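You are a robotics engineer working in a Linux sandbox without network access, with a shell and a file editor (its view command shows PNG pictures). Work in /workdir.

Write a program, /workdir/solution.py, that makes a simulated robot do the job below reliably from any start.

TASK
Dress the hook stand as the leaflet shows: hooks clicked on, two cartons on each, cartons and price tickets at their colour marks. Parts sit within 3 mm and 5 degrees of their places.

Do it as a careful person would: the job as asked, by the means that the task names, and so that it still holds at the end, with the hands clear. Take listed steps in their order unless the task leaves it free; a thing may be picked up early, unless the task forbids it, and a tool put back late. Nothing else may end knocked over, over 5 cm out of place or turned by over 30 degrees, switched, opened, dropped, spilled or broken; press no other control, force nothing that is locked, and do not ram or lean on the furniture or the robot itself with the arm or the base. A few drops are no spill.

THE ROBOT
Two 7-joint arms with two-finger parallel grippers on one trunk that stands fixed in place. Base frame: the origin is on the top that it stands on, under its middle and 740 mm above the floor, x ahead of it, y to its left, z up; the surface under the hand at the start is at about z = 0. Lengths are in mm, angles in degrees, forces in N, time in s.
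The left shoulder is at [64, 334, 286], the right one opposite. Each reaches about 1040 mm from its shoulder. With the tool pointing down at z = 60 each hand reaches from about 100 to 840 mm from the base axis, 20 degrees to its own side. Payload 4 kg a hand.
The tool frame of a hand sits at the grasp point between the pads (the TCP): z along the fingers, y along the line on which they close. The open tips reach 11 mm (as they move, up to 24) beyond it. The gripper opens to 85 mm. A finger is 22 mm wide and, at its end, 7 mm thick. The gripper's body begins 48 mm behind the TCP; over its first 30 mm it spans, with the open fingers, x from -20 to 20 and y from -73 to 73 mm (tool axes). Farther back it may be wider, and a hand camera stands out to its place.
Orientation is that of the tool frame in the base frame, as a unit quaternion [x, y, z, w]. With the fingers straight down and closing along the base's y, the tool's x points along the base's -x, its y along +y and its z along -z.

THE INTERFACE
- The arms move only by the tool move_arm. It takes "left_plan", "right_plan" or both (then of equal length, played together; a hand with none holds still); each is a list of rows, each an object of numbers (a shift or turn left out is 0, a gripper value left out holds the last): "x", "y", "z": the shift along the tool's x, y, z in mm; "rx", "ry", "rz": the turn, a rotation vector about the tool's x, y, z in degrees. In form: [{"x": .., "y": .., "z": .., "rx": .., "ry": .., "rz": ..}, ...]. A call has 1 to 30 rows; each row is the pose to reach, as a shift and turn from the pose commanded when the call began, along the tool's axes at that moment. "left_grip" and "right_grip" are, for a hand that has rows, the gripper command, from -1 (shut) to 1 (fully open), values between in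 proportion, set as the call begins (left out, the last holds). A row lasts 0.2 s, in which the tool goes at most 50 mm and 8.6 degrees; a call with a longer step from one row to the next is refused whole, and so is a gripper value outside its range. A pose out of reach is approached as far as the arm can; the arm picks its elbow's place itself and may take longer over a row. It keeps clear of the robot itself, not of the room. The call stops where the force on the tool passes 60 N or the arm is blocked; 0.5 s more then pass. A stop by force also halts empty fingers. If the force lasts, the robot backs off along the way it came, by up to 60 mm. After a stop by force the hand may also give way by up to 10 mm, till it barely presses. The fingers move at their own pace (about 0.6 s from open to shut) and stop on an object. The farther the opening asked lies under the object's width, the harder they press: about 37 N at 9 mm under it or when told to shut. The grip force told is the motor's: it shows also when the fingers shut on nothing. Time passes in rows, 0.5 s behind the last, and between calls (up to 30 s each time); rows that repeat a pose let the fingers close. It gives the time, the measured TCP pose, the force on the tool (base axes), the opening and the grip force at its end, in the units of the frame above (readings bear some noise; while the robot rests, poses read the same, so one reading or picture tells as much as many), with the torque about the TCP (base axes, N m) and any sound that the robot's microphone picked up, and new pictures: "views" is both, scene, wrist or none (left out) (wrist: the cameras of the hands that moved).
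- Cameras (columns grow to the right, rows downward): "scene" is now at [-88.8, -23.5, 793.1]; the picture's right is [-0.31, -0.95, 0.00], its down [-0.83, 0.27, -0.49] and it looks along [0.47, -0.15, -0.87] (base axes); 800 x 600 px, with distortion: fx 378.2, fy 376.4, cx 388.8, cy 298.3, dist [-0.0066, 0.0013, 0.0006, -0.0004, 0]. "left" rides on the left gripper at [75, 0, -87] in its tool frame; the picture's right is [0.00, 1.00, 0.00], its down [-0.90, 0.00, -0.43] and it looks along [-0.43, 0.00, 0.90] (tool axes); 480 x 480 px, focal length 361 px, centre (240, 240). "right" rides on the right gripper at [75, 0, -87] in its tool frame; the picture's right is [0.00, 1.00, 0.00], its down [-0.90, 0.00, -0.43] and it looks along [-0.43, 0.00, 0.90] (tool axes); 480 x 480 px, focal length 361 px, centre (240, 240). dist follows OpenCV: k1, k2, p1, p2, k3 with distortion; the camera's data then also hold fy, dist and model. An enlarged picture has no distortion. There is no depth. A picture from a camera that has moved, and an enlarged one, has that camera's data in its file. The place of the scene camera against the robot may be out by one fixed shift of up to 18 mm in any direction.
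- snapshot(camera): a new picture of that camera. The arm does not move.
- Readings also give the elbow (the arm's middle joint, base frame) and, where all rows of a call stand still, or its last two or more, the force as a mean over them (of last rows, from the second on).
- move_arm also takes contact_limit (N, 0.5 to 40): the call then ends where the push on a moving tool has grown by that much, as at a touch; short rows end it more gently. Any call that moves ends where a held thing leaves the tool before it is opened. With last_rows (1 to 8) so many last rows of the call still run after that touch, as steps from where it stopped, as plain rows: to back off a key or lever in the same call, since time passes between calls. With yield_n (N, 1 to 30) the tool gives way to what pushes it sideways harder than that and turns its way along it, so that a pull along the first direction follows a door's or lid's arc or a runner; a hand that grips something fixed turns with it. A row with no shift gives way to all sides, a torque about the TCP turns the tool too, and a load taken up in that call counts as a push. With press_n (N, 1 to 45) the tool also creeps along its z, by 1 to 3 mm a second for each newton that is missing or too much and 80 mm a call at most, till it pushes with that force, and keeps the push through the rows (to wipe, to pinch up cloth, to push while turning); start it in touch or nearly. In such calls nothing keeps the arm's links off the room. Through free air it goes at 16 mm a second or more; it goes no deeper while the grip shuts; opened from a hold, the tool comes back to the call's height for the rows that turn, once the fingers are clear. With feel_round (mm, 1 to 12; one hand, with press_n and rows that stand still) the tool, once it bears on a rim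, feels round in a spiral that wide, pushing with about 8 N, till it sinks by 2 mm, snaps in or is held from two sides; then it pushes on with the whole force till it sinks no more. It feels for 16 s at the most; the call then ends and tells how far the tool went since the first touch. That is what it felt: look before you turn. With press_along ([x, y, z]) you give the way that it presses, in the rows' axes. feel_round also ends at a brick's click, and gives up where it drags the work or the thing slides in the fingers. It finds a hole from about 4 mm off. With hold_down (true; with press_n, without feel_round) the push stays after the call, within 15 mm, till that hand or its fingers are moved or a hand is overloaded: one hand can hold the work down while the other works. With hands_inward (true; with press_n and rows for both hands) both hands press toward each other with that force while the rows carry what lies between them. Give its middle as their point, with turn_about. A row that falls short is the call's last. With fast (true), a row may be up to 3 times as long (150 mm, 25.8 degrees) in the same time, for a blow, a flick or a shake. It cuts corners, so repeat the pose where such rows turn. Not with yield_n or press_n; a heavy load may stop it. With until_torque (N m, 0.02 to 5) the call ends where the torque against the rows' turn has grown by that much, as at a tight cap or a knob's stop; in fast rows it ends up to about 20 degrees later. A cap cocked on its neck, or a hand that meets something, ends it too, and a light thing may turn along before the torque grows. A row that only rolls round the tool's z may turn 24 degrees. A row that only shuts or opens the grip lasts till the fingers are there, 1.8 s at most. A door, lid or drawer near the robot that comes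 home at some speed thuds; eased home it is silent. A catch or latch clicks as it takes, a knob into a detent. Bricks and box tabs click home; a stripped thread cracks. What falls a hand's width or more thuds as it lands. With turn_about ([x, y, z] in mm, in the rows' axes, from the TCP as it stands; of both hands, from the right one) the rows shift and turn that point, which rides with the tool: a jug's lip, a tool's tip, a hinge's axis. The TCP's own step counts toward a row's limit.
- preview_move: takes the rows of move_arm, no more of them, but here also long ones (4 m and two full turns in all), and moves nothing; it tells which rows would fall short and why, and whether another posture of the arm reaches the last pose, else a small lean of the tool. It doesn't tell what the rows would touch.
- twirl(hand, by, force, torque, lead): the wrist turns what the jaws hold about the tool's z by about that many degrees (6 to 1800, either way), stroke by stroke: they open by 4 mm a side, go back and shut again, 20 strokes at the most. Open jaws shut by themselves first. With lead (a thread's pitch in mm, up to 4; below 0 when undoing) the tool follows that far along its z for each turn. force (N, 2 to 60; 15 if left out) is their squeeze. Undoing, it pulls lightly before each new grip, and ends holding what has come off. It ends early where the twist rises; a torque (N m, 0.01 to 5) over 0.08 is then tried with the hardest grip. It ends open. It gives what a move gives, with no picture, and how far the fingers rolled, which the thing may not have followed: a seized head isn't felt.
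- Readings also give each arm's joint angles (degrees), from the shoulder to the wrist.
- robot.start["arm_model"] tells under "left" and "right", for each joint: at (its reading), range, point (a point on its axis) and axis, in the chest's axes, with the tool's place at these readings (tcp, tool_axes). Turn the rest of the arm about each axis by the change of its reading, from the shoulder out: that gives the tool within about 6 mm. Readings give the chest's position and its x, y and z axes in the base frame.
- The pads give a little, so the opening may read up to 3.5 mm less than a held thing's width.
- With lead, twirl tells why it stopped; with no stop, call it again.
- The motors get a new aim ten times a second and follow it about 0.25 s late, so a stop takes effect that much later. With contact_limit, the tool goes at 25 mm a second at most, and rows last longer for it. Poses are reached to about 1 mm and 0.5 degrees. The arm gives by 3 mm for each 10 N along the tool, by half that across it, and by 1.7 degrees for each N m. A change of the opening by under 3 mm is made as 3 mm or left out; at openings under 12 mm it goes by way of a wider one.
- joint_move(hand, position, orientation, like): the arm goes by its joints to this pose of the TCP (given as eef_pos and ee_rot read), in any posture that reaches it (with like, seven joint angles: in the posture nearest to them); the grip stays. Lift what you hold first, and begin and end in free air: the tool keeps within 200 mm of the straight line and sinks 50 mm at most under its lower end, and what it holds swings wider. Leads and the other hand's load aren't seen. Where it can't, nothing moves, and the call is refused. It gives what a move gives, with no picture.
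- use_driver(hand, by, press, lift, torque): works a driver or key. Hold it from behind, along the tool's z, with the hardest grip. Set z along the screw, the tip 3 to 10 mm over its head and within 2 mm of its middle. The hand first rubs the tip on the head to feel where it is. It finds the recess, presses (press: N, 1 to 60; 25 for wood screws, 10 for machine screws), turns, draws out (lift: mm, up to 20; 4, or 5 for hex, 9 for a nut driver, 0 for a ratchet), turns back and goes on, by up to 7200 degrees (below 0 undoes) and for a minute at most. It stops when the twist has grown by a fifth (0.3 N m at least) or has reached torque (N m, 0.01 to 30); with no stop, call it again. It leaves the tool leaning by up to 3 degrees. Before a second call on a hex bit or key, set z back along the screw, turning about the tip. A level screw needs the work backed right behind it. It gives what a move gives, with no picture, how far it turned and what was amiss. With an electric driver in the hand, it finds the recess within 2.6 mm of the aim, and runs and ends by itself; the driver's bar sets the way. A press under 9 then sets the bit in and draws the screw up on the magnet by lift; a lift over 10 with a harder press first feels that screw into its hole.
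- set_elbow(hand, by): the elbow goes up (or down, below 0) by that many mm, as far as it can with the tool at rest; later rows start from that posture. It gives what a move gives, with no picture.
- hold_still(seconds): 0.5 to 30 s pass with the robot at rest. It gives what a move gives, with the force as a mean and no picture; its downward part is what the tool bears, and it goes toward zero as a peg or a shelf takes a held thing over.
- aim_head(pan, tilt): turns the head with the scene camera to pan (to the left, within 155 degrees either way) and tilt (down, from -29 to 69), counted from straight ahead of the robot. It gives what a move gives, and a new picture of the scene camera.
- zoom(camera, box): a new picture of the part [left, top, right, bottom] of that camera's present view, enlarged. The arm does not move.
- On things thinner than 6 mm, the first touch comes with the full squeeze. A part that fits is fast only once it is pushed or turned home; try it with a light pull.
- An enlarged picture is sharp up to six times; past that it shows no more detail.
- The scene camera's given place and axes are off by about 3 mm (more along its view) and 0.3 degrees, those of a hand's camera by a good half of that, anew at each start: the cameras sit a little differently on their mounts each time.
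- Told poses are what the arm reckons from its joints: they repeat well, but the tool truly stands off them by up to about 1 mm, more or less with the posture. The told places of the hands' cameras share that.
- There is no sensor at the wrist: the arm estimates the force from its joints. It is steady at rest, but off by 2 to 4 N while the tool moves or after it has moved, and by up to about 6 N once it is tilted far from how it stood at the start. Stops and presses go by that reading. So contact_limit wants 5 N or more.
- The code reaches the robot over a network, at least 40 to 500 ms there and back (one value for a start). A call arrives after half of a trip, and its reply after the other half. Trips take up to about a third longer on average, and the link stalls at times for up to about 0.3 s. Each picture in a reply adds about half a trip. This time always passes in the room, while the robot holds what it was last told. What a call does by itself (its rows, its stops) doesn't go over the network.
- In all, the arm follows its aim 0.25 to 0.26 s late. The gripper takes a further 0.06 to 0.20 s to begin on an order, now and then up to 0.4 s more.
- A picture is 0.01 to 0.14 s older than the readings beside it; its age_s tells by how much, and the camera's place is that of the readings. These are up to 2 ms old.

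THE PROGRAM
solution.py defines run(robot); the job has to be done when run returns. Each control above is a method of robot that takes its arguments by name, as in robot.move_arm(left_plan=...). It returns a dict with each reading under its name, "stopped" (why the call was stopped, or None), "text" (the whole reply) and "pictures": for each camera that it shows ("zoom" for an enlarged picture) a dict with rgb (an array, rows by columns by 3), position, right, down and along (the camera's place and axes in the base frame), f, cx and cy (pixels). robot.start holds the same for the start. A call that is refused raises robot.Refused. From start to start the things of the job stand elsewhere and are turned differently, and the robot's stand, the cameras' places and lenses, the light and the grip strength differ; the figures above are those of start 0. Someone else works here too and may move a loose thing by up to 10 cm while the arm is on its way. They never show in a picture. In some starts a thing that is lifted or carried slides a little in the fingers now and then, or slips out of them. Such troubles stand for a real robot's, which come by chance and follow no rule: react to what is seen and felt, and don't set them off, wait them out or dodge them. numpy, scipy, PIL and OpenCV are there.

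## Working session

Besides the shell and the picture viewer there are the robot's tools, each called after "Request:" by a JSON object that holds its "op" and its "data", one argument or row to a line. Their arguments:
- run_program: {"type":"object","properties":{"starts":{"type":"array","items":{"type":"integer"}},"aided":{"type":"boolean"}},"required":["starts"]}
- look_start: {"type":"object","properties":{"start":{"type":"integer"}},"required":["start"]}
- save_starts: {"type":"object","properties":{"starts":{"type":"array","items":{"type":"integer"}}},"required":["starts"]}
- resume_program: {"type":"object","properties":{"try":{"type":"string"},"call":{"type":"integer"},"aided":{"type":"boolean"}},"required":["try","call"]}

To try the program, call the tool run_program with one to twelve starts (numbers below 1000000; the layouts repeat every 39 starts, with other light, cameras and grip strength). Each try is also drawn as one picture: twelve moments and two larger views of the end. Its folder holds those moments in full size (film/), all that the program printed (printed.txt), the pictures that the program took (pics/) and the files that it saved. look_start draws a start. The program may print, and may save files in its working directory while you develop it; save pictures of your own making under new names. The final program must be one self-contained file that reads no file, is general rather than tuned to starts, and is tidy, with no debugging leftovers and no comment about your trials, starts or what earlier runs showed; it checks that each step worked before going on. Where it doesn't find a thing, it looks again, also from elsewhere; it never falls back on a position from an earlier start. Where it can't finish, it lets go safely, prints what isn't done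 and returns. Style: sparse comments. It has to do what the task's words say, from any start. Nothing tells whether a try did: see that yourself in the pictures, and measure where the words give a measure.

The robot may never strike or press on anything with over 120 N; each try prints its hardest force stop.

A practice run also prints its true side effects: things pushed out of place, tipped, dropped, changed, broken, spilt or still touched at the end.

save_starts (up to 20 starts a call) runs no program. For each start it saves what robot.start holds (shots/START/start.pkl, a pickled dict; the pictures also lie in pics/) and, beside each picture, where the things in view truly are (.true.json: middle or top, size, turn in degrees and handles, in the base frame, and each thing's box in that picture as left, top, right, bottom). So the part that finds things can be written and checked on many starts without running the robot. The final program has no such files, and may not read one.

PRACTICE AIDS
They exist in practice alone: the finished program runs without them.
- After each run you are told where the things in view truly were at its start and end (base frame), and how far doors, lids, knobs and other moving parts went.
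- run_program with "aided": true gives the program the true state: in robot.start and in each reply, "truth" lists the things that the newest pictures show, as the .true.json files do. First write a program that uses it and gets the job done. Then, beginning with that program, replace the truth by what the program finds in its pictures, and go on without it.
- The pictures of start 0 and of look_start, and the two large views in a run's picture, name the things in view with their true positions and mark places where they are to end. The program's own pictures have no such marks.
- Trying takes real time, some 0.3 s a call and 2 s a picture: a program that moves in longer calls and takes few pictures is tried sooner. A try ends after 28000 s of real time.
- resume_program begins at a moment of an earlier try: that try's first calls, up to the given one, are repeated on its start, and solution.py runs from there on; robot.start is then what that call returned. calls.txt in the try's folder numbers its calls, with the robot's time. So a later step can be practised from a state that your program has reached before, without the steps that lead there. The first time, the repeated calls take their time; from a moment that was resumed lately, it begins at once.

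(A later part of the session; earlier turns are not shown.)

```bash
cd /workdir; cat src/d_world.py
```

```text
# ---------------------------------------------------------------- what stands where

CELL, BARE_SHARE = 20.0, 0.2
GRID = np.stack(np.meshgrid(np.arange(-700, 900, CELL), np.arange(-1300, 1300, CELL), [0.0], indexing="ij"), -1)[:, :, 0]
CELLS = GRID.reshape(-1, 3)
RESTING, TIPPED = (5, 5, 0.7, 0.5, 0.5, 8), (5, 5, 0.7, 0.5, 12, 8)
LEANING, STUDIED = (6, 6, 5, 8, 8, 8), (1.5, 1.5, 0.7, 1, 1, 2)
HEAD_POLE = [box((-50, 50), (-50, 50), (0, 42)), box((-38, 38), (-37, 37), (40, 68)), box((-33, 33), (-32, 32), (60, 100)),
             box((-110, 82), (-30, 30), (90, 120)), box((-110, 22), (-25, 25), (115, 850))]
Hint = namedtuple("Hint", "paint view spot size")


class Part:
    """X is its pose if known; `on_stand` the same against the stand that bears it; `job` is set once it sits right."""

    def __init__(self, shape, paint):
        self.shape, self.paint = shape, paint
        self.X = self.on_stand = self.job = self.last_seen = None
        self.range, self.spread, self.tried = math.inf, RESTING, []
        self.unsearched, self.unstudied = np.ones((2, len(CELLS)))

    def forget(self):
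        self.last_seen = self.last_seen if self.X is None else self.middle
        self.X = self.on_stand = self.job = None
        self.unsearched, self.unstudied = np.ones((2, len(CELLS)))

    def odds(self, pockets):
        """How likely the part is at each cell, before any search."""
        spots = [(self.last_seen, 100, 80)] * (self.last_seen is not None)
        spots += [(P[:3, 3], 15, 40) for P in pockets if self.shape is TICKET]
        return 1 + sum(weight * np.exp(-np.linalg.norm((CELLS - spot)[:, :2], axis=1) / spread) for spot, weight, spread in spots)

    def is_fresh(self, tool):
        """A hold that has twice led nowhere isn't tried again."""
        return sum(max(apart(tool, old)) < 13 for old in self.tried) < 2

    @property
    def middle(self):
        return carry(self.X, self.shape.middle)


def pocket(shape, X):
    """The rack's pocket, none or one, in which a part stands."""
    racked = shape is TICKET and X[2, 2] > 0.9 and -4 < X[2, 3] - RACK_FLOOR < 2.5
    return [level(X @ pose(z=4.5), 0.0)] if racked else []


def rack(pockets):
    return [b for P in pockets for b in POCKET.at(P)]


def askew(shape, X):
    """How freely an upright part may have moved; a racked ticket can tip in its pocket."""
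    return RESTING if shape.is_level(X) else TIPPED


def lies_flat(shape, X):
    return shape is TICKET and X[2, 0] > 0.8


def find_stand(view, spots, blocks=NOTHING):
    """The stand, in any turn, with its middle near one of these spots."""
    hits = []
    for spot in spots:
        poses = [pose(*spot, 0, yaw) @ pose(-STAND.middle[0]) for yaw in range(0, 360, 15)]
        hits += match(STAND, "stand", view, poses, 70, count=2)
    hits = sorted(hits, key=lambda hit: -hit[0])[:8]
    fits = [fit(STAND, "stand", X, [view], (30, 30, 6, 0.3, 0.3, 12), 20, blocks=blocks) for _, X in hits]
    return max(fits, key=merit, default=Fit(None, 0.0, 0, 0.0))


def arm_boxes(working, folded):
    """From the two shoulders: the working arm's base, and the rest of the robot."""
    rest = [box((-48, 48), (-48, 48), (0, 170), pose(*folded[:2])), box((-130, 55), (-95, 95), (170, 800), pose(*folded[:2]))]
    return [box((-48, 48), (-48, 48), (0, 345), pose(*working[:2]))], HEAD_POLE + rest


class World:
    def __init__(self, stand, *shoulders):
        self.stand, self.shoulders = stand, shoulders
        self.own_base, self.robot = arm_boxes(*shoulders)
        self.parts = [Part(HOOK, "metal") for _ in STATIONS]
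        self.parts += [Part(shape, colour) for shape in (CARTON, CARTON, TICKET) for colour in COLOURS]
        self.bare, self.votes = None, np.zeros((2, len(CELLS)))
        self.top, self.room, self.strangers, self.pockets, self.colours = None, [], [], [], ()
        self.hints = []

    def swapped(self):
        """The same world with the other arm at work."""
        world = copy.copy(self)
        world.shoulders = self.shoulders[::-1]
        world.own_base, world.robot = arm_boxes(*world.shoulders)
        return world

    def known(self, without=()):
        return [part for part in self.parts if part.X is not None and part not in without]

    def things(self, without=()):
        return [b for part in self.known(without) for b in part.shape.solid.at(part.X)] + rack(self.pockets)

    def obstacles(self, without=()):
        fixed = self.robot + self.own_base + self.room + self.strangers
        return Boxes(STAND.solid.at(self.stand) + self.things(without) + fixed)

    def screens(self, without=()):
        """What may stand between a camera and a part."""
        seen = [b for part in self.known(without) for b in part.shape.drawn.at(part.X)]
        return seen + rack(self.pockets) + STAND.solid.at(self.stand) + HEAD_POLE + self.own_base

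    def alike(self, part):
        """What else has this part's paint."""
        boxes = [b for other in self.known([part]) if other.paint == part.paint for b in other.shape.drawn.at(other.X)]
        return Boxes(boxes + [mark for mark, colour in zip(Boxes(MARKS).at(self.stand), self.colours) if colour == part.paint])

    def set_stand(self, S):
        self.stand = S
        for part in self.parts:
            if part.on_stand is not None:
                part.X = S @ part.on_stand

    def marks(self, views, S):
        """For each station, how much of each colour its mark shows, summed over the points in view; and their number."""
        shown, count = np.zeros((len(STATIONS), len(COLOURS))), np.zeros(len(STATIONS))
        blocks = Boxes(self.things() + STAND.solid.at(S))
        for view, (i, (F, half)) in itertools.product(views, enumerate(MARKS)):
            points = carry(S @ F, [(x * half[0], y * half[1], 1) for x in (-0.5, 0.5) for y in np.linspace(-0.85, 0.85, 7)])
            uv = view.project(points[view.shows(points, blocks)])[0]
            if len(uv):
                shown[i] += [sample(view.paint(colour), uv).sum() for colour in COLOURS]
                count[i] += len(uv)
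        return shown, count

    def depth_on_top(self, points):
        """How far inside the top's outline the points lie."""
        low, high = self.top
        return np.minimum(points[..., :2] - low, high - points[..., :2]).min(-1)

    def chart(self, view):
        """Note where this view shows bare table; from that, the top's outline and what else stands on it."""
        uv, depth = view.project(CELLS)
        paint = cv2.blur(view.paint("table") * ramp(view.light, -0.9, -0.6), (7, 7))
        known = STAND.solid.at(self.stand) + self.things()
        seen = view.shows(CELLS, Boxes(known)) & (depth < 1100)
        self.votes += [seen & (sample(paint, uv) > 0.93), seen]
        self.bare = np.uint8(self.votes[0] > BARE_SHARE * self.votes[1]).reshape(GRID.shape[:2])
        _, labels, stats, _ = cv2.connectedComponentsWithStats(
            cv2.morphologyEx(self.bare, cv2.MORPH_OPEN, np.ones((3, 3))), connectivity=4)
        top = np.isin(labels, 1 + np.flatnonzero(stats[1:, cv2.CC_STAT_AREA] > 60))
        rows, columns = np.flatnonzero(top.sum(1) > 14), np.flatnonzero(top.sum(0) > 5)
        if not len(rows) or not len(columns):
            return
        low, high = GRID[rows[0], columns[0], :2] - CELL / 2, GRID[rows[-1], columns[-1], :2] + CELL / 2
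        self.top = low, high
        far, tall = 3000, (-100, 2000)
        self.room = [box((-far, low[0]), (-far, far), tall), box((-far, far), (-far, low[1] - 170), tall),
                     box((-far, far), (high[1] + 170, far), tall)]
        unseen = (self.depth_on_top(GRID) > 0) & (self.bare == 0)
        explained = Boxes(known + self.robot + self.own_base)
        unseen &= ~explained.crossed(ZENITH, CELLS, 1.0, 25.0).reshape(unseen.shape)
        unseen = cv2.morphologyEx(np.uint8(unseen), cv2.MORPH_OPEN, np.ones((5, 5)))
        unseen = cv2.morphologyEx(unseen, cv2.MORPH_CLOSE, np.ones((7, 7)))
        self.strangers = []
        for x, row in zip(GRID[:, 0, 0], unseen):
            ends = GRID[0, :, 1][np.flatnonzero(np.diff(row, prepend=0))].reshape(-1, 2) - CELL / 2
            self.strangers += [box((x - CELL / 2, x + CELL / 2), ys, (0, 280)) for ys in ends]

    def in_sight(self, view, spots=CELLS + (0, 0, 20)):
        """The spots at which this view would show a part well."""
        near = np.linalg.norm(spots - view.eye, axis=1) < 570
        near[near] = view.shows(spots[near], Boxes(self.screens()), 40)
        return near

    def open_ground(self):
        taken = Boxes(self.robot + self.own_base + self.strangers).crossed(ZENITH, CELLS)
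        return (self.depth_on_top(CELLS) > 0) * np.where(taken, 0.2, 1.0)

    def likely(self, parts):
        """How much each cell is worth searching for these parts."""
        return sum(part.odds(self.pockets) * part.unsearched for part in parts) * self.open_ground()

    def lead(self, parts):
        """The likeliest patch that may be one of these parts, if it is worth more than a search."""
        ground = self.open_ground()
        odds = {paint: ground * sum(part.odds(self.pockets) * part.unstudied for part in parts if part.paint == paint)
                for paint in {part.paint for part in parts}}

        def worth(hint):
            near = odds[hint.paint][np.linalg.norm((CELLS - hint.spot)[:, :2], axis=1) < 35]
            return near.mean() * hint.size ** 2 * (0.3 if hint.paint == "metal" else 1.0) if len(near) else 0.0

        best = max((hint for hint in self.hints if hint.paint in odds), key=worth, default=None)
        return best if best and worth(best) > 0.02 * self.likely(parts).max() else None

    def measure(self, part, X, views, reach=6.0, spread=None):
        X = raised(X, RACK_FLOOR - X[2, 3]) if pocket(part.shape, X) and spread != LEANING else X
        blocks = Boxes(self.screens([part]) + rack(pocket(part.shape, X)))
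        return fit(part.shape, part.paint, X, views, spread or part.spread, reach, blocks=blocks, alike=self.alike(part))

    def measure_stand(self, view, reach):
        blocks = Boxes(self.things() + HEAD_POLE + self.own_base)
        return fit(STAND, "stand", self.stand, [view], (reach, reach, 0.7, 0.15, 0.15, reach / 4), reach, blocks=blocks)

    def note_pockets(self, view):
        """The rack's pockets are kept in mind when their tickets have gone, for as long as the rack is there."""
        filled = [P for part in self.known() for P in pocket(part.shape, part.X)]
        self.pockets = filled + [P for P in self.pockets if all(apart(P, Q)[0] > 18 for Q in filled)
                                 and share_round(view, "table", P[:3, 3], (8, 16)) < 0.7]

    def check(self, view, skip=()):
        """Measure anew the loose parts in this view, and forget those that have gone."""
        for part in self.known(skip):
            distance = np.linalg.norm(part.middle - view.eye)
            if part.on_stand is not None or distance > 600 or not view.shows(part.middle[None], border=0)[0]:
                continue
            result = self.measure(part, part.X, [view], 3.0)
            if not is_sound(result, part.shape):
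                result = max(result, self.measure(part, part.X, [view], 7.0), key=merit)
            gone = result.fill < (0.15 if part.shape is HOOK else -0.4) or distance < 330 and result.support < 0.4
            if is_sound(result, part.shape):
                if distance < min(part.range + 30, 350) or part.shape.differs(part.X, result.X) > 7:
                    part.X, part.range = result.X, distance
            elif gone and result.seen > 25 and shows_face(view, part.shape, part.X):
                note("  lost", part.paint, six(part.X), np.round(result[1:], 2))
                part.forget()

    def search(self, views, skip=()):
        """Look in the last view for the parts whose places aren't known. One that hasn't been seen before
        stands upright, and must agree with all the views; any other patch is noted, to be studied."""
        view = views[-1]
        for paint in (*COLOURS, "metal"):
            self.hints = [hint for hint in self.hints if hint.paint != paint or not self.in_sight(view, hint.spot[None])[0]]
            for spot, size in self.blobs(view, paint) if self.missing(paint, skip) else ():
                hidden = self.explained(view, paint)
                if sample(hidden, spot[None])[0] > 0.5:
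                    continue
                kinds = {part.shape: part for part in self.missing(paint, skip) if part.last_seen is None}.values()
                found = [(result, part) for part in kinds for result in self.identify(views, part, spot, hidden)]
                if found:
                    result, part = max(found, key=lambda pair: merit(pair[0]))
                    self.enter(part, result.X, view, askew(part.shape, result.X))
                    note("  found", len(part.shape.points), paint, six(part.X), np.round(result[1:], 2))
                else:
                    self.hints.append(Hint(paint, view, view.ground(spot, 20.0), size))
        self.note_pockets(view)
        passed = np.where(self.in_sight(view), 0.25, 1.0)
        for part in self.parts:
            part.unsearched *= passed

    def missing(self, paint, skip=()):
        return [part for part in self.parts if part.paint == paint and part.X is None and part not in skip]

    def enter(self, part, X, view, spread):
        part.X, part.range, part.spread = X, np.linalg.norm(carry(X, part.shape.middle) - view.eye), spread
        if part.shape is CARTON and X[2, 2] > 0.9 and X[2, 3] > 50 and self.on_plate(X[:3, 3]):
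            part.on_stand = inv(self.stand) @ X
        self.hints = [hint for hint in self.hints if hint.paint != part.paint
                      or not Boxes(part.shape.solid.at(X)).crossed(hint.view.eye, hint.spot[None], 2.0, 8.0)[0]]

    def explained(self, view, paint):
        """The pixels where known things, or things too bulky for a part, may show this paint."""
        stand = STAND.solid.at(self.stand)
        boxes = [b for part in self.known() if paint in ("metal", part.paint) for b in part.shape.solid.at(part.X)]
        rows, columns = np.mgrid[2:view.size[1]:4, 2:view.size[0]:4]
        other = np.max([view.paint(name) for name in ("table", "wood", *COLOURS)], axis=0) < 0.5
        other = np.uint8(other & (view.mask(view.outline(stand), grow=3) + view.fingers == 0))[rows, columns]
        scale = view.focal[0] / np.linalg.norm(view.ground(view.centre) - view.eye) / 4
        other = cv2.morphologyEx(cv2.morphologyEx(other, cv2.MORPH_OPEN, disc(1)), cv2.MORPH_CLOSE, disc(math.ceil(14 * scale)))
        bulk = cv2.dilate(cv2.morphologyEx(other, cv2.MORPH_OPEN, disc(math.ceil(30 * scale))), disc(1))
        if paint in HUES:
            known = view.mask(view.outline(boxes + Boxes(MARKS).at(self.stand)), grow=3)
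        else:
            known = view.mask(view.outline(boxes + stand[1:]), grow=2) | view.fingers
            ground = view.ground(np.stack([columns.ravel(), rows.ravel()], 1))
            bulk |= ((self.depth_on_top(ground) < 12) | Boxes(self.robot + self.own_base).crossed(view.eye, ground)).reshape(rows.shape)
        return np.float32(known | cv2.resize(bulk, tuple(view.size), interpolation=cv2.INTER_NEAREST))

    def shown(self, view, paint):
        """The pixels that show this paint with nothing known to account for it."""
        if paint in HUES:
            return cv2.morphologyEx(view.paint(paint), cv2.MORPH_CLOSE, disc(4)) * (1 - self.explained(view, paint))
        plate = view.mask(view.outline(STAND.solid.at(self.stand)[:1]), grow=2)
        marks = view.mask(view.outline(Boxes(MARKS).at(self.stand)), grow=3)
        painted = sum(view.paint(colour) for colour in COLOURS).clip(0, 1)
        dark = np.median(view.light[plate > 0]) if plate.any() else 0.0
        silver = view.paint("metal") * np.where(plate, ramp(view.light - dark, 0.35, 0.55), 1.0)
        fine = view.fine * (1 - view.mask(view.outline(rack(self.pockets)), grow=3))
        return np.float32(np.maximum(fine, silver) * (1 - cv2.dilate(painted, disc(4)) * (1 - marks)) * (1 - self.explained(view, paint)))

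    def blobs(self, view, paint):
        """Patches that could be a part of this paint: their middles and sizes (up to 1), the plainest first."""
        shown = self.shown(view, paint)
        if paint == "metal":
            scale = view.focal[0] / view.eye[2]
            density = cv2.GaussianBlur(shown, (0, 0), 17 * scale)
            peaks = (density == cv2.dilate(density, np.ones((int(50 * scale),) * 2))) & (density > 0.06)
            middles, sizes = np.argwhere(peaks)[:, ::-1] + 0.5, np.minimum(density[peaks] / 0.3, 1)
            spots = view.ground(middles, 12.0)
        else:
            _, _, stats, middles = cv2.connectedComponentsWithStats(np.uint8(shown > 0.5))
            middles = middles[1:] + 0.5
            spots = view.ground(middles, 25.0)
            area = stats[1:, cv2.CC_STAT_AREA] * (view.project(spots)[1] / view.focal[0]) ** 2
            sizes = np.minimum(area / 900, 1) * (area > 100) * (area < 16000)
        distance = np.linalg.norm(spots - view.eye, axis=1)
        worth = sizes * (distance < 650) * (self.depth_on_top(spots) > -30) / distance ** 2
        worth *= np.where(view.shows(spots, border=30), 1, 0.1)
        ranked = (i for i in np.argsort(-worth) if worth[i] > 0)
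        return [(middles[i], sizes[i]) for i in ranked
                if self.on_plate(spots[i], 60) or share_round(view, "table", spots[i], (50, 65)) > 0.2][:8]

    def on_plate(self, points, margin=0.0):
        return np.all(np.abs(carry(inv(self.stand), points)[..., :2] - (50, 0)) < np.array([85, 190]) + margin, axis=-1)

    def can_be(self, shape, X):
        """No part is sunk into the table or the plate."""
        return Boxes([TABLE, STAND.solid.at(self.stand)[0]]).clearance(carry(X, shape.hull), 0.0) > -(4 if shape is HOOK else 2.5)

    def identify(self, views, part, spot, hidden):
        """Upright poses in which the part may be the patch at this spot of the last view."""
        view, shape = views[-1], part.shape
        rest = pose(z=RACK_FLOOR) if shape is TICKET else shape.rests[0]
        x, y, z = view.ground(spot, carry(rest, shape.middle)[2])
        if shape is TICKET and share_round(view, "wood", (x, y, z), (12, 24, 34)) < 0.1:
            return
        poses = [pose(x, y, 0, yaw) @ rest for yaw in range(0, 360 // len(shape.twins), 6 if shape is HOOK else 12)]
        for score, X in match(shape, part.paint, view, poses, 38, hidden, 4):
            if score < 0.35:
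                continue
            X = self.measure(part, X, [view], 3.0 if shape is HOOK else 6.0, RESTING).X
            near = [v for v in views if np.linalg.norm(v.eye - X[:3, 3]) < 620]
            if any(v.shows(carry(X, shape.hull)).mean() > 0.85 for v in near):
                result = self.measure(part, X, near, 4.0, RESTING)
                if shape is TICKET and result.support < 0.85:
                    other = self.measure(part, X, near, 6.0, TIPPED)
                    result = other if merit(other) > merit(result) + 0.08 else result
                if is_sound(result, shape) and (shape is not TICKET or shows_rack(view, result.X[:3, 3])):
                    yield result

    def carve(self, views, paint, spot):
        """A cloud of cubes round a spot, each with the views' votes for and against this paint;
        its corner, and the middle and size (in cubes) of its thickest lump."""
        cubes, pro, con, screens = CUBES + (*spot[:2], 0), 0.0, 0.0, Boxes(self.screens())
        for view in views:
            shown = cv2.dilate(self.shown(view, paint), disc(1))
            unclear = np.max([shown, self.explained(view, paint), view.fingers, view.body(paint) * (paint in HUES)], axis=0)
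            uv, depth = view.project(cubes)
            pro = pro + sample(shown, uv)
            con = con + sample(np.float32(1 - unclear), uv) * (depth < sample(view.depths(screens), uv) + 8)
        cloud = (pro - 1.5 * con) / np.maximum(pro + con, max(2, 0.6 * len(views)))
        cloud[self.on_plate(cubes) & (cubes[..., 2] < PLATE - 1)] = -1
        solid = np.float32(cloud > 0.55)
        nearness = np.exp(-(np.linalg.norm(cubes - spot, axis=-1) / 90) ** 2)
        peak = cubes[np.unravel_index((ndimage.gaussian_filter(solid, 5) * nearness).argmax(), solid.shape)]
        lump = cubes[(solid > 0) & (np.linalg.norm(cubes - peak, axis=-1) < 75)]
        return cloud, cubes[0, 0, 0], lump.mean(0) if len(lump) else spot, len(lump)

    def lying(self, part, view, spot):
        """For each side that the part can lie on, its likeliest pose on the table or the plate near this spot."""
        floor, hidden = pose(*spot[:2], PLATE * self.on_plate(spot)), self.explained(view, part.paint)
        turns = ([floor @ pose(yaw=yaw) @ rest for yaw in range(0, 360, 8)] for rest in part.shape.rests)
        return [hit for poses in turns for hit in match(part.shape, part.paint, view, poses, 40, hidden, 1) if hit[0] > 0.35]

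    def make_out(self, views, paint, cloud, corner, centre):
        """Enter the missing part that this lump is, however it lies."""
        found = []
        for part in {part.shape: part for part in sorted(self.missing(paint), key=lambda p: p.last_seen is not None)}.values():
            for score, X in nestle(part.shape, cloud, corner, centre) + self.lying(part, views[-1], centre):
                if score > 0.2:
                    result = self.measure(part, X, views, 5.0, LEANING)
                    result = self.measure(part, result.X, views, 3.0, LEANING)
                    note("  try", len(part.shape.points), round(score, 2), six(X), six(result.X), np.round(result[1:], 2))
                    good = is_sound(result, part.shape) or len(views) > 3 and is_likely(result, part.shape)
                    if good and self.can_be(part.shape, result.X):
                        found.append((merit(result) + 0.3 * score + 0.3 * (part.shape is CARTON), result.X, part))
        if found:
            _, X, part = max(found, key=lambda item: item[0])
            X = max((X @ twin for twin in part.shape.twins), key=lambda Y: Y[2, 0])
            if part.shape is TICKET:
                screens = Boxes(self.screens())
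                view = max(views, key=lambda v: face_on(v, X) * v.shows(carry(X, TICKET.inner), screens).mean() ** 2)
                X = right_way_up(view, X, screens)
            self.enter(part, X, views[-1], STUDIED)
            note("  made out", len(part.shape.points), paint, six(part.X))
        return bool(found)


def face_on(view, X):
    return abs(unit(carry(inv(X), view.eye) - TICKET.middle)[0])


def shows_face(view, shape, X):
    """A ticket can't be measured edge on."""
    return shape is not TICKET or face_on(view, X) > 0.25


def parallax(views, point):
    rays = unit(np.array([view.eye for view in views]) - point)
    return math.degrees(math.acos(min((rays @ rays.T).min(), 1.0)))


def share_round(view, paint, spot, radii):
    """The share of a paint on these rings round a spot."""
    rings = np.array([pose(*spot[:2], 4, yaw) @ (r, 0, 0, 1) for r in radii for yaw in range(0, 360, 12)])[:, :3]
    rings = rings[view.shows(rings)]
    return sample(view.paint(paint), view.project(rings)[0]).mean() if len(rings) else 0.0


def shows_rack(view, spot):
    return share_round(view, "wood", spot, (10, 16, 22)) > max(0.1, 2 * share_round(view, "table", spot, (10, 16, 22)))


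def is_sound(result, shape):
    """Whether a fit is good enough to tell a new find."""
    if shape is HOOK:
        return result.support + result.fill > 1.25 and result.fill > 0.5 and result.seen > 90
    return result.support > 0.62 and merit(result) > 0.92 and result.seen > 40


def is_likely(result, shape):
    """Whether a fit is good enough to confirm a part where it is expected."""
    if shape is HOOK:
        return result.fill > 0.45 and result.support > max(0.35, min(0.5, 1.15 - result.fill))
    return result.support > 0.5 and result.fill > 0.2
```

```bash
cd /workdir; cat src/e_plan.py
```

```text
# ---------------------------------------------------------------- planning

Hold = namedtuple("Hold", "tool width cost")
Job = namedtuple("Job", "name step shape paint goal near")
Descent = namedtuple("Descent", "ease opening way")
Plan = namedtuple("Plan", "action part worth X hold descent spot", defaults=[None] * 5)
LAYER = 100.0
RELEASE = {HOOK: 12.0, CARTON: 9.0, TICKET: 9.0}
HOOK_LET_GO = 12.0
ARCS = sorted(itertools.product((0, 30, 70, 120, 180, 260), (0, 60, -60, 130, -130, 220, -220), (3.0, 0.4)),
              key=lambda arc: arc[0] + 0.4 * abs(arc[1]) - 15 * arc[2])


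def holds(shape, width, centre, depth, leans, best=None, turn=0.0, cost=0.0, about=np.eye(4)):
    """Tool poses in a part's frame with the tips `depth` beyond the centre and the camera on either side."""
    balls, found = hand_balls(width + 6), []
    for lean, back in itertools.product(leans, (0, 1)):
        tool = about @ pose(*centre, yaw=turn, pitch=lean, roll=180) @ pose(z=depth - tip_reach(width), yaw=180 * back)
        if shape.solid.clearance(carry(tool, balls[:, :3]), balls[:, 3]) > 1:
            found.append(Hold(tool, width, cost if best is None else cost + abs(lean - best) / 5 + 4 * back))
    return found


def flat_holds(leans, best=None, width=50, roll=0):
    """For a ticket that lies on its face: the fingers' lower corners reach down to what it lies on."""
    found = []
    for lean in leans:
        sine, cosine = math.sin(math.radians(lean)), math.cos(math.radians(lean))
        z = np.clip(17 * cosine / 0.6, -14, 14) - 11 * sine * np.clip(cosine / 0.6, -1, 1)
        found += holds(TICKET, width, (11 * abs(cosine) - 1.7, 0, z), 0, [lean], best, cost=6, about=pose(z=19, roll=roll))
    return found


def loop_holds(s):
    """For a hook with no room round its clip: by the loop, as it lies on the table, faces up or stands on edge."""
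    found = holds(HOOK, 20, carry(LOOP, (s, 0, 0)), 5, np.arange(120, 241, 10), cost=2)
    for lean in (25, 32, 39, 46, -25, -32):
        centre = carry(LOOP, (s, 0, 11 * abs(math.sin(math.radians(lean))) - WIRE))
        found += holds(HOOK, 20, centre, 0, [lean - WIRE_SLOPE], cost=2)
    for roll in (90, -90):
        found += holds(HOOK, 2 * WIRE, (0, 0, 0), 4, np.arange(-45, 46, 15), cost=4, about=LOOP @ pose(s, roll=roll))
    return found


def clip_holds():
    """Across each of the clip's three widths, from all round; and by its corners, to turn it over."""
    found = holds(HOOK, 30, (0, 0, 20), 4, ROUND) + holds(HOOK, 14.3, (0, 0, 22), 4, ROUND, turn=90)
    found += holds(HOOK, 28, (0, 0, 0), 3, ROUND, about=pose(z=14, roll=90))
    found += holds(HOOK, 30, (5, 0, 22), 0, np.arange(36, 73, 4), cost=2)
    found += holds(HOOK, 30, (5, 0, 14), 0, np.arange(112, 145, 4), cost=2)
    for side in (1, -1):
        found += holds(HOOK, 14.3, (0, 12 * side, 21), 0, side * np.arange(116, 141, 4), turn=90, cost=4)
    return found


ROUND = np.arange(-180, 180, 4.0)
FITTING = {HOOK: holds(HOOK, 30, (1.2, 0, 24), 3.7, np.arange(-5, 45, 2.5), 20),
           CARTON: holds(CARTON, 54, (1, 0, 60), 12, np.arange(15, 46, 2.5), 20)
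           + holds(CARTON, 54, (3, 0, 54), 6, np.arange(35, 53, 2.5), 45, cost=7),
           TICKET: holds(TICKET, 50, (0, 0, 31), 7.8, np.arange(17.5, 56, 2.5), 30)}
FLAT = flat_holds(np.arange(35, 56, 2.5), 47.5)
ANY = {HOOK: clip_holds() + loop_holds(35) + loop_holds(55),
       CARTON: [*holds(CARTON, 54, (0, 0, 58), 12, ROUND), *holds(CARTON, 54, (0, 0, 50), 1, ROUND),
                *holds(CARTON, 22, (0, 0, 56), 12, ROUND, turn=90)],
       TICKET: [*holds(TICKET, 50, (0, 0, 31), 7.8, ROUND), *holds(TICKET, 50, (0, 0, 7), 7.8, ROUND, cost=4),
                *(hold for y in (-14, 0, 14) for hold in holds(TICKET, 3, (0, y, 32), 8, ROUND, turn=90))]}
ANY_FLAT = flat_holds(np.arange(40, 141, 5)) + flat_holds(np.arange(40, 141, 5), width=38, roll=90)
DRAG_GAP = 6.0


def any_holds(shape, X):
    return [hold for hold in (ANY_FLAT if lies_flat(shape, X) else ANY[shape]) if (X @ hold.tool)[2, 2] < -0.3]


def presses(shape, X, front):
    """Holds in which the finger tips merely bear on top of a part, at its middle or toward its near edge."""
    middle, solid, balls = carry(X, shape.middle), Boxes(shape.solid.at(X)), hand_balls(DRAG_GAP)
    spots = middle + [(x, y, 0) for x, y in itertools.product(range(-51, 52, 3), repeat=2)]
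    tops = np.array([solid.heights(spots + shift) for shift in ((0, 0, 0), (3, 0, 0), (-3, 0, 0), (0, 3, 0), (0, -3, 0))])
    spots[:, 2] = tops[0]
    spots = spots[tops.min(0) > tops.max(0).clip(0) - 2.5]
    for out, side in itertools.product((0, 12, 25, 200) if len(spots) else (), front + np.arange(0, 360, 15)):
        spot = spots[np.linalg.norm((spots - pose(*middle, side)[:3] @ (out, 0, 0, 1))[:, :2], axis=1).argmin()]
        for lean, back in itertools.product((10, 25, 35, 45, 50, 55), (0, 180)):
            tool = pose(*spot, side, lean, 180) @ pose(-10.5, 0, -tip_reach(DRAG_GAP), back)
            if solid.clearance(carry(tool, balls[:, :3]), balls[:, 3]) > -2:
                yield Hold(inv(X) @ tool, 0.0, 0.0)


def hanging(x, y):
    """A carton that hangs by its eye this far out on a seated hook."""
    top = carry(LOOP, (0, 0, WIRE))[2] + (x - LOOP[0, 3]) * math.tan(math.radians(WIRE_SLOPE))
    return pose(x, y, HOOK_SEAT + top - EYE_TOP)


def jobs_for(colours):
    """The leaflet's steps: each part's goal on the stand, and the pose from which it is fitted."""
    stations = list(zip(STATIONS, colours))
    jobs = [Job(f"hook at the {colour} mark", 0, HOOK, "metal", pose(0, y, HOOK_SEAT), pose(0, y, HOOK_SEAT + 35))
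            for y, colour in stations]
    for step, x, row in zip((1, 2), CARTON_X, ("back", "front")):
        jobs += [Job(f"{row} {colour} carton", step, CARTON, colour, hanging(x, y), raised(hanging(HOOK_TIP + 16, y), 3.5))
                 for y, colour in stations]
    return jobs + [Job(f"{colour} ticket", 3, TICKET, colour, pose(SLOT_X, y, PLATE), pose(SLOT_X, y, SLOT_TOP + 9))
                   for y, colour in stations]


def load_balls(shape, in_hand):
    return np.column_stack([carry(in_hand, shape.hull), np.full(len(shape.hull), 2.0)])


def lowest(tools, balls):
    return (carry(tools, balls[:, :3])[..., 2] - balls[:, 3]).min(-1)


def sets_down(hold, rest, steep=0.6):
    """Whether a part so held can be set down on this side."""
    return (rest @ hold.tool)[2, 2] < -steep and lowest(rest @ hold.tool, hand_balls(hold.width)) > -1.5


def awkward(X, rest, take):
    """How poor a hold is for taking a part from X and setting it down on that side."""
    descent, hold = take
    return 7 * max((X @ hold.tool)[2, 2], (rest @ hold.tool)[2, 2]) - descent.ease + hold.cost


def hover(tool, balls, margin=15.0):
    """The tool straight above this pose, clear of the parts on the table."""
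    return raised(tool, max(LAYER + margin - lowest(tool, balls), 50))


def poses_along(way, step=15.0):
    return np.array([way[0], *(M for A, B in zip(way, way[1:]) for M in line(A, B, step))])


class Planner:
    """Finds poses and ways that keep the arm, the hand and its load clear of everything known.
    What this arm sets down is taken on by the arm of the `taker`, if that is another."""

    def __init__(self, reach, world, without=(), taker=None):
        self.reach, self.world, self.without, self.taker = reach, world, without, taker or self
        self.obstacles = Boxes([*world.obstacles(without), TABLE])
        self.tall = Boxes(HEAD_POLE + world.room + world.strangers + STAND.solid.at(world.stand))

    def gap(self, tools, balls):
        tools = np.reshape(tools, (-1, 4, 4))
        return min(self.obstacles.clearance(carry(tools, balls[:, :3]), balls[:, 3]),
                   self.tall.clearance(self.reach.links(tools), 50.0))

    def arc(self, A, B, balls, loaded, options=ARCS):
        """The lowest clear arc from A to B, above all that may stand on the table, also where the hand cuts its corners;
        if that can be, not close round the shoulder, and with a load not near the top's edge."""
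        ends = np.array([A, B])
        room = min(2.0, self.reach.room(ends) - 1)
        floor = min(LAYER + 5, lowest(ends, balls).min() - 3)
        inside = min(120.0, self.world.depth_on_top(ends[:, :3, 3]).min()) - 10 if loaded else -math.inf
        lean = min(-2.0, self.reach.lean(ends) - 4)
        tight = [self.gap(end, balls) - 2 for end in ends]

        def is_clear(poses):
            away = np.linalg.norm(poses[:, None, :3, 3] - ends[:, :3, 3], axis=2)
            return all(self.gap(M, balls) > margin for M, margin in zip(poses, np.minimum(20.0, (tight + 0.1 * away).min(1))))

        best, least = None, math.inf
        for rise, bulge, slope in options:
            way = self.reach.arc(A, B, ends[:, 2, 3].max() + rise, slope, bulge)
            fault = max(lean - self.reach.lean(way), (inside - self.world.depth_on_top(way[:, :3, 3]).min()) / 4, 0.0)
            if fault < least - 2 * (fault > 0) and self.reach.room(way) > room and lowest(way, balls).min() > floor and is_clear(way):
                rows = [A, *paced([A, *way], STRIDE, self.reach), B]
                if is_clear(np.array([between(P, Q, 0.5) for P, Q in zip(rows, rows[2:])])):
                    best, least = way, fault
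            if not least:
                break
        return best

    def route(self, A, B, balls, loaded, came_from, detour=False):
        """One arc from A to B; or else arcs by way of a pose high before the shoulder, or of where the hand came from."""
        stops = [A, B, self.reach.home, came_from, raised(A, 90), raised(B, 90)]
        arc = functools.cache(lambda i, j: self.arc(stops[i], stops[j], balls, loaded))
        for by in [(), (2,), (3,), (4, 5), (3, 2), (4, 2, 5)][detour:]:
            pairs = list(zip((0, *by), (*by, 1)))
            if (all(self.gap(stops[i], balls) > 10 and (i == 3 or self.reach.room(stops[i]) > 0) for i in by)
                    and all(arc(*pair) is not None for pair in pairs)):
                return [arc(*pair) for pair in pairs]
        return self.feel_out(A, B, balls, loaded)

    def feel_out(self, A, B, balls, loaded):
        """Grow plain arcs from both ends toward poses picked at random, until they meet."""
        chance, trees = np.random.default_rng(0), ([(A, [])], [(B, [])])
        direct = self.reach.arc(A, B, max(A[2, 3], B[2, 3]), 0.4, 0.0)
        for _ in range(1500):
            stray = chance.uniform((-220, -220, -60, -30, -30, -60), (220, 220, 220, 30, 30, 60)) * chance.uniform(0.2, 1)
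            M = moved(direct[int(chance.beta(0.5, 0.5) * (len(direct) - 1))] @ twist([0, 0, 0, *stray[3:]]), stray[:3])
            if self.reach.room(M) < 2 or self.reach.lean(M) < -10 or lowest(M, balls) < LAYER + 8 or self.gap(M, balls) < 12:
                continue
            for tree in trees:
                for near, arcs in sorted(tree, key=lambda node: np.dot(apart(node[0], M), (1, 3)) + 60 * len(node[1]))[:2]:
                    way = self.arc(near, M, balls, loaded, [(0, 0, 0.4), (0, 0, 3.0)])
                    if way is not None:
                        tree.append((M, [*arcs, np.array([near, *way])]))
                        break
            if trees[0][-1][0] is trees[1][-1][0]:
                return trees[0][-1][1] + [way[::-1] for way in trees[1][-1][1][::-1]]
        raise Trouble("there is no clear way")

    def descent(self, tool, width, load, extras=(22, 16, 10)):
        """How easily (up to 8; impossible below 1) the hand gets to this pose and takes the load away,
        with the opening and the way out: straight up, or first back along the fingers or level, never ending under the rail."""
        best = Descent(-math.inf, 0.0, None)
        snug = min(0.0, self.obstacles.clearance(carry(tool, load[:, :3]), load[:, 3])) - 1.5
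        back, flat = -tool[:3, 2], -unit(tool[:3, 2] * (1, 1, 0))
        overhang = (RAIL_TOP - LAYER) * self.world.on_plate(tool[:3, 3], 60)
        exits = [(0, None), (14, 60 * back), (14, 130 * back), (14, 60 * flat), (14, 120 * flat), (3, 90 * back)]
        for (lift, retreat), extra in itertools.product(exits, extras):
            balls = hand_balls(min(width + extra, FULL_GAP))
            ease = min(self.reach.room(tool) + 1, 8.0)
            ease = min(ease, self.gap(tool, balls)) if ease > 1 else ease
            if ease < -8:
                break
            if ease <= max(best.ease, 0):
                continue
            way = [tool] if retreat is None else [tool, raised(tool, lift), moved(raised(tool, lift), retreat)]
            way.append(hover(way[-1], balls))
            poses = poses_along([*way, raised(way[-1], overhang)])
            ease = min(ease, self.reach.room(poses_along(way)) + 1, self.gap(poses, balls))
            ease *= (0.8 + 0.2 * extra / extras[0]) * (1 if retreat is None else 0.9)
            if ease > best.ease and self.obstacles.clearance(carry(poses, load[:, :3]), load[:, 3]) > snug:
                best = Descent(ease, width + extra, way)
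            if best.ease > 5:
                break
        return best

    def taking(self, shape, X, hold, **how):
        return self.descent(X @ hold.tool, hold.width, load_balls(shape, inv(hold.tool)), **how)

    def pressing(self, X, hold):
        return self.descent(X @ hold.tool, 0.0, hand_balls(0)[:1], (DRAG_GAP,))

    def gate(self, job, tool):
        """The tool above the job's place, with the part clear of the whole stand."""
        return raised(self.world.stand @ job.near @ tool, RAIL_TOP + 25 - job.near[2, 3])

    def fitting(self, job, hold):
        """How easily the hand brings a part to its place and lets go."""
        S = self.world.stand
        near, goal = S @ job.near @ hold.tool, raised(S @ job.goal @ hold.tool, HOOK_LET_GO * (job.shape is HOOK))
        way = poses_along([self.gate(job, hold.tool), near, goal], 25)
        room = min(self.reach.room(way), 8.0)
        return room if room < 0 else min(room, 3 * self.gap(way, hand_balls(hold.width + RELEASE[job.shape])))

    def direct(self, part, X, job):
        """The best hold by which a part that lies at X goes straight to its place."""
        shape, best = part.shape, None
        for hold in sorted(FLAT if lies_flat(shape, X) else FITTING[shape], key=lambda h: h.cost):
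            if best is not None and best.worth > 24 - hold.cost:
                break
            for Y in (X @ twin for twin in shape.twins if part.is_fresh(X @ twin @ hold.tool)):
                descent = self.taking(shape, Y, hold)
                fitting = self.fitting(job, hold) if descent.ease > 2.2 else 0
                worth = 2 * descent.ease + fitting - hold.cost
                if fitting > 2 and (best is None or worth > best.worth):
                    best = Plan("fit", part, worth, Y, hold, descent)
        return best

    def free_spots(self, near):
        """Bare places, well apart and with room round them, the handiest first."""
        world, cells = self.world, GRID[::2, ::2].reshape(-1, 3)
        bare = cv2.erode(world.bare, np.ones((3, 3)))[::2, ::2].ravel() > 0
        out = np.array([np.linalg.norm((cells - arm.reach.shoulder)[:, :2], axis=1) for arm in (self, self.taker)])
        good = bare & (world.depth_on_top(cells) > 100) & (out.min(0) > 250) & (out.mean(0) < 620) & (out.max(0) < 720)
        cells, out, things = cells[good], out[:, good], world.obstacles(self.without)
        cost = np.linalg.norm(cells - near, axis=1) / 15 + np.abs(out - 420).mean(0) / 8
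        cost += np.maximum(self.reach.shoulder[0] - cells[:, 0], 0) / 3
        cost -= [things.clearance(cell[None] + (0, 0, 30), 50.0) for cell in cells]
        spots = []
        for cell in cells[np.argsort(cost)]:
            spots += [cell] * all(np.linalg.norm(cell - spot) > 70 for spot in spots)
        return spots[:20]

    def goes_on(self, part, X, job):
        """Whether a part that lies at X is easily taken to its place, or else turned toward upright."""
        shape = part.shape
        if X[2, 2] > 0.9 or lies_flat(shape, X):
            plan = self.direct(part, X, job)
            return plan is not None and plan.worth > (16 if X[2, 2] > 0.9 else 4)
        better = [rest for rest in shape.rests if rest[2, 2] > X[2, 2] + 0.5]
        return any(self.taking(shape, X, hold).ease > 3.5 for hold in ANY[shape]
                   if (X @ hold.tool)[2, 2] < -0.5 and any(sets_down(hold, rest) for rest in better))

    def parking(self, part, hold, rest, spots, job):
        """Where the part, so held, can be set down on this side; with a job, so that it goes on from there."""
        if not sets_down(hold, rest, 0.4):
            return None
        places = (pose(*cell, yaw + heading(self.world.stand)) @ rest
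                  for cell, yaw in itertools.product(spots, (0, 25, -25, 180, 155, -155, 50, -50, 90, -90, 130, -130)))
        room = (Y for Y in places if self.taking(part.shape, raised(Y, 8), hold, extras=(14,)).ease > 5)
        return next((Y for Y in itertools.islice(room, 30) if not job or self.taker.goes_on(part, Y, job)), None)

    def shifting(self, part, job):
        """A hold by which the part can be set down elsewhere, upright if that can be, and so be taken anew."""
        shape, X = part.shape, part.X
        takes = [(self.taking(shape, X, hold), hold) for hold in any_holds(shape, X) if part.is_fresh(X @ hold.tool)]
        takes = [take for take in takes if take[0].ease > 1]
        spots = self.free_spots(part.middle) if takes else ()
        options = itertools.product((job, None) if job else (None,), shape.rests)
        for onward, rest in sorted(options, key=lambda option: np.clip(round(X[2, 2] - option[1][2, 2]), -1, 1)):
            suited = sorted((take for take in takes if sets_down(take[1], rest)), key=functools.partial(awkward, X, rest))
            for descent, hold in suited[:4]:
                spot = self.parking(part, hold, rest, spots, onward)
                if spot is not None:
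                    cost = (14 if rest[2, 2] > 0.9 else 24) + 10 * (onward is not job)
                    return Plan("shift", part, 2 * descent.ease - cost, X, hold, descent, spot)
        return None

    def room_at(self, tools, balls):
        room = self.reach.room(tools) + 1
        return room - 30 if room < 1 else min(room, self.gap(tools, balls))

    def dragging(self, part):
        """A way to draw a part that can't be gripped, under the finger tips, to where there is more room for the hand."""
        world, shape, X, middle, balls = self.world, part.shape, part.X, part.middle, hand_balls(DRAG_GAP)
        front, on_plate = heading(world.stand), world.on_plate(middle)
        grips = any_holds(shape, X)[::1 if shape is TICKET else 3]
        tips = [hold for hold in presses(shape, X, front)
                if part.is_fresh(X @ hold.tool) and self.room_at(X @ hold.tool, balls) > 1.2]
        snug = min(2.0, self.obstacles.clearance(carry(raised(X, 4), shape.hull), 0.0) - 0.5)

        def room(Y):
            hand = max((self.room_at(Y @ hold.tool, hand_balls(hold.width + 16)) for hold in grips), default=-12)
            return np.clip(hand, -12, 4) + 0.1 * self.obstacles.clearance(carry(Y, shape.middle[None]) + (0, 0, 85), 0.0)

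        ways, now = [], room(X)
        for x, y, turn in itertools.product(range(-90, 91, 15), (0, 25, -25, 55, -55), (0, 25, -25, 50, -50, 75, -75)):
            way = poses_along([X, pose(*middle, front) @ pose(x, y, 0, turn - front) @ moved(X, -middle)], 10)
            end = carry(way[-1], shape.middle)
            if (tips and world.on_plate(end, -10 if on_plate else 10) == on_plate and world.depth_on_top(end) > 50
                    and self.obstacles.clearance(carry(way, shape.hull) + (0, 0, 4), 0.0) > snug):
                ways.append((room(way[-1]) - now - math.hypot(x, y) / 60 - abs(turn) / 40, way))
        for gain, way in sorted((item for item in ways if item[0] > 0.7), key=lambda item: -item[0])[:80]:
            for hold in tips[::1 + len(tips) // 100]:
                if self.room_at(way[-1] @ hold.tool, balls) > 1 and self.room_at(way @ hold.tool, balls) > 1:
                    there, back = (self.pressing(Y, hold) for Y in (X, way[-1]))
                    if min(there.ease, back.ease) > 0.8:
                        return Plan("drag", part, gain - 60, X, hold, there, way[-1])
        return None
```

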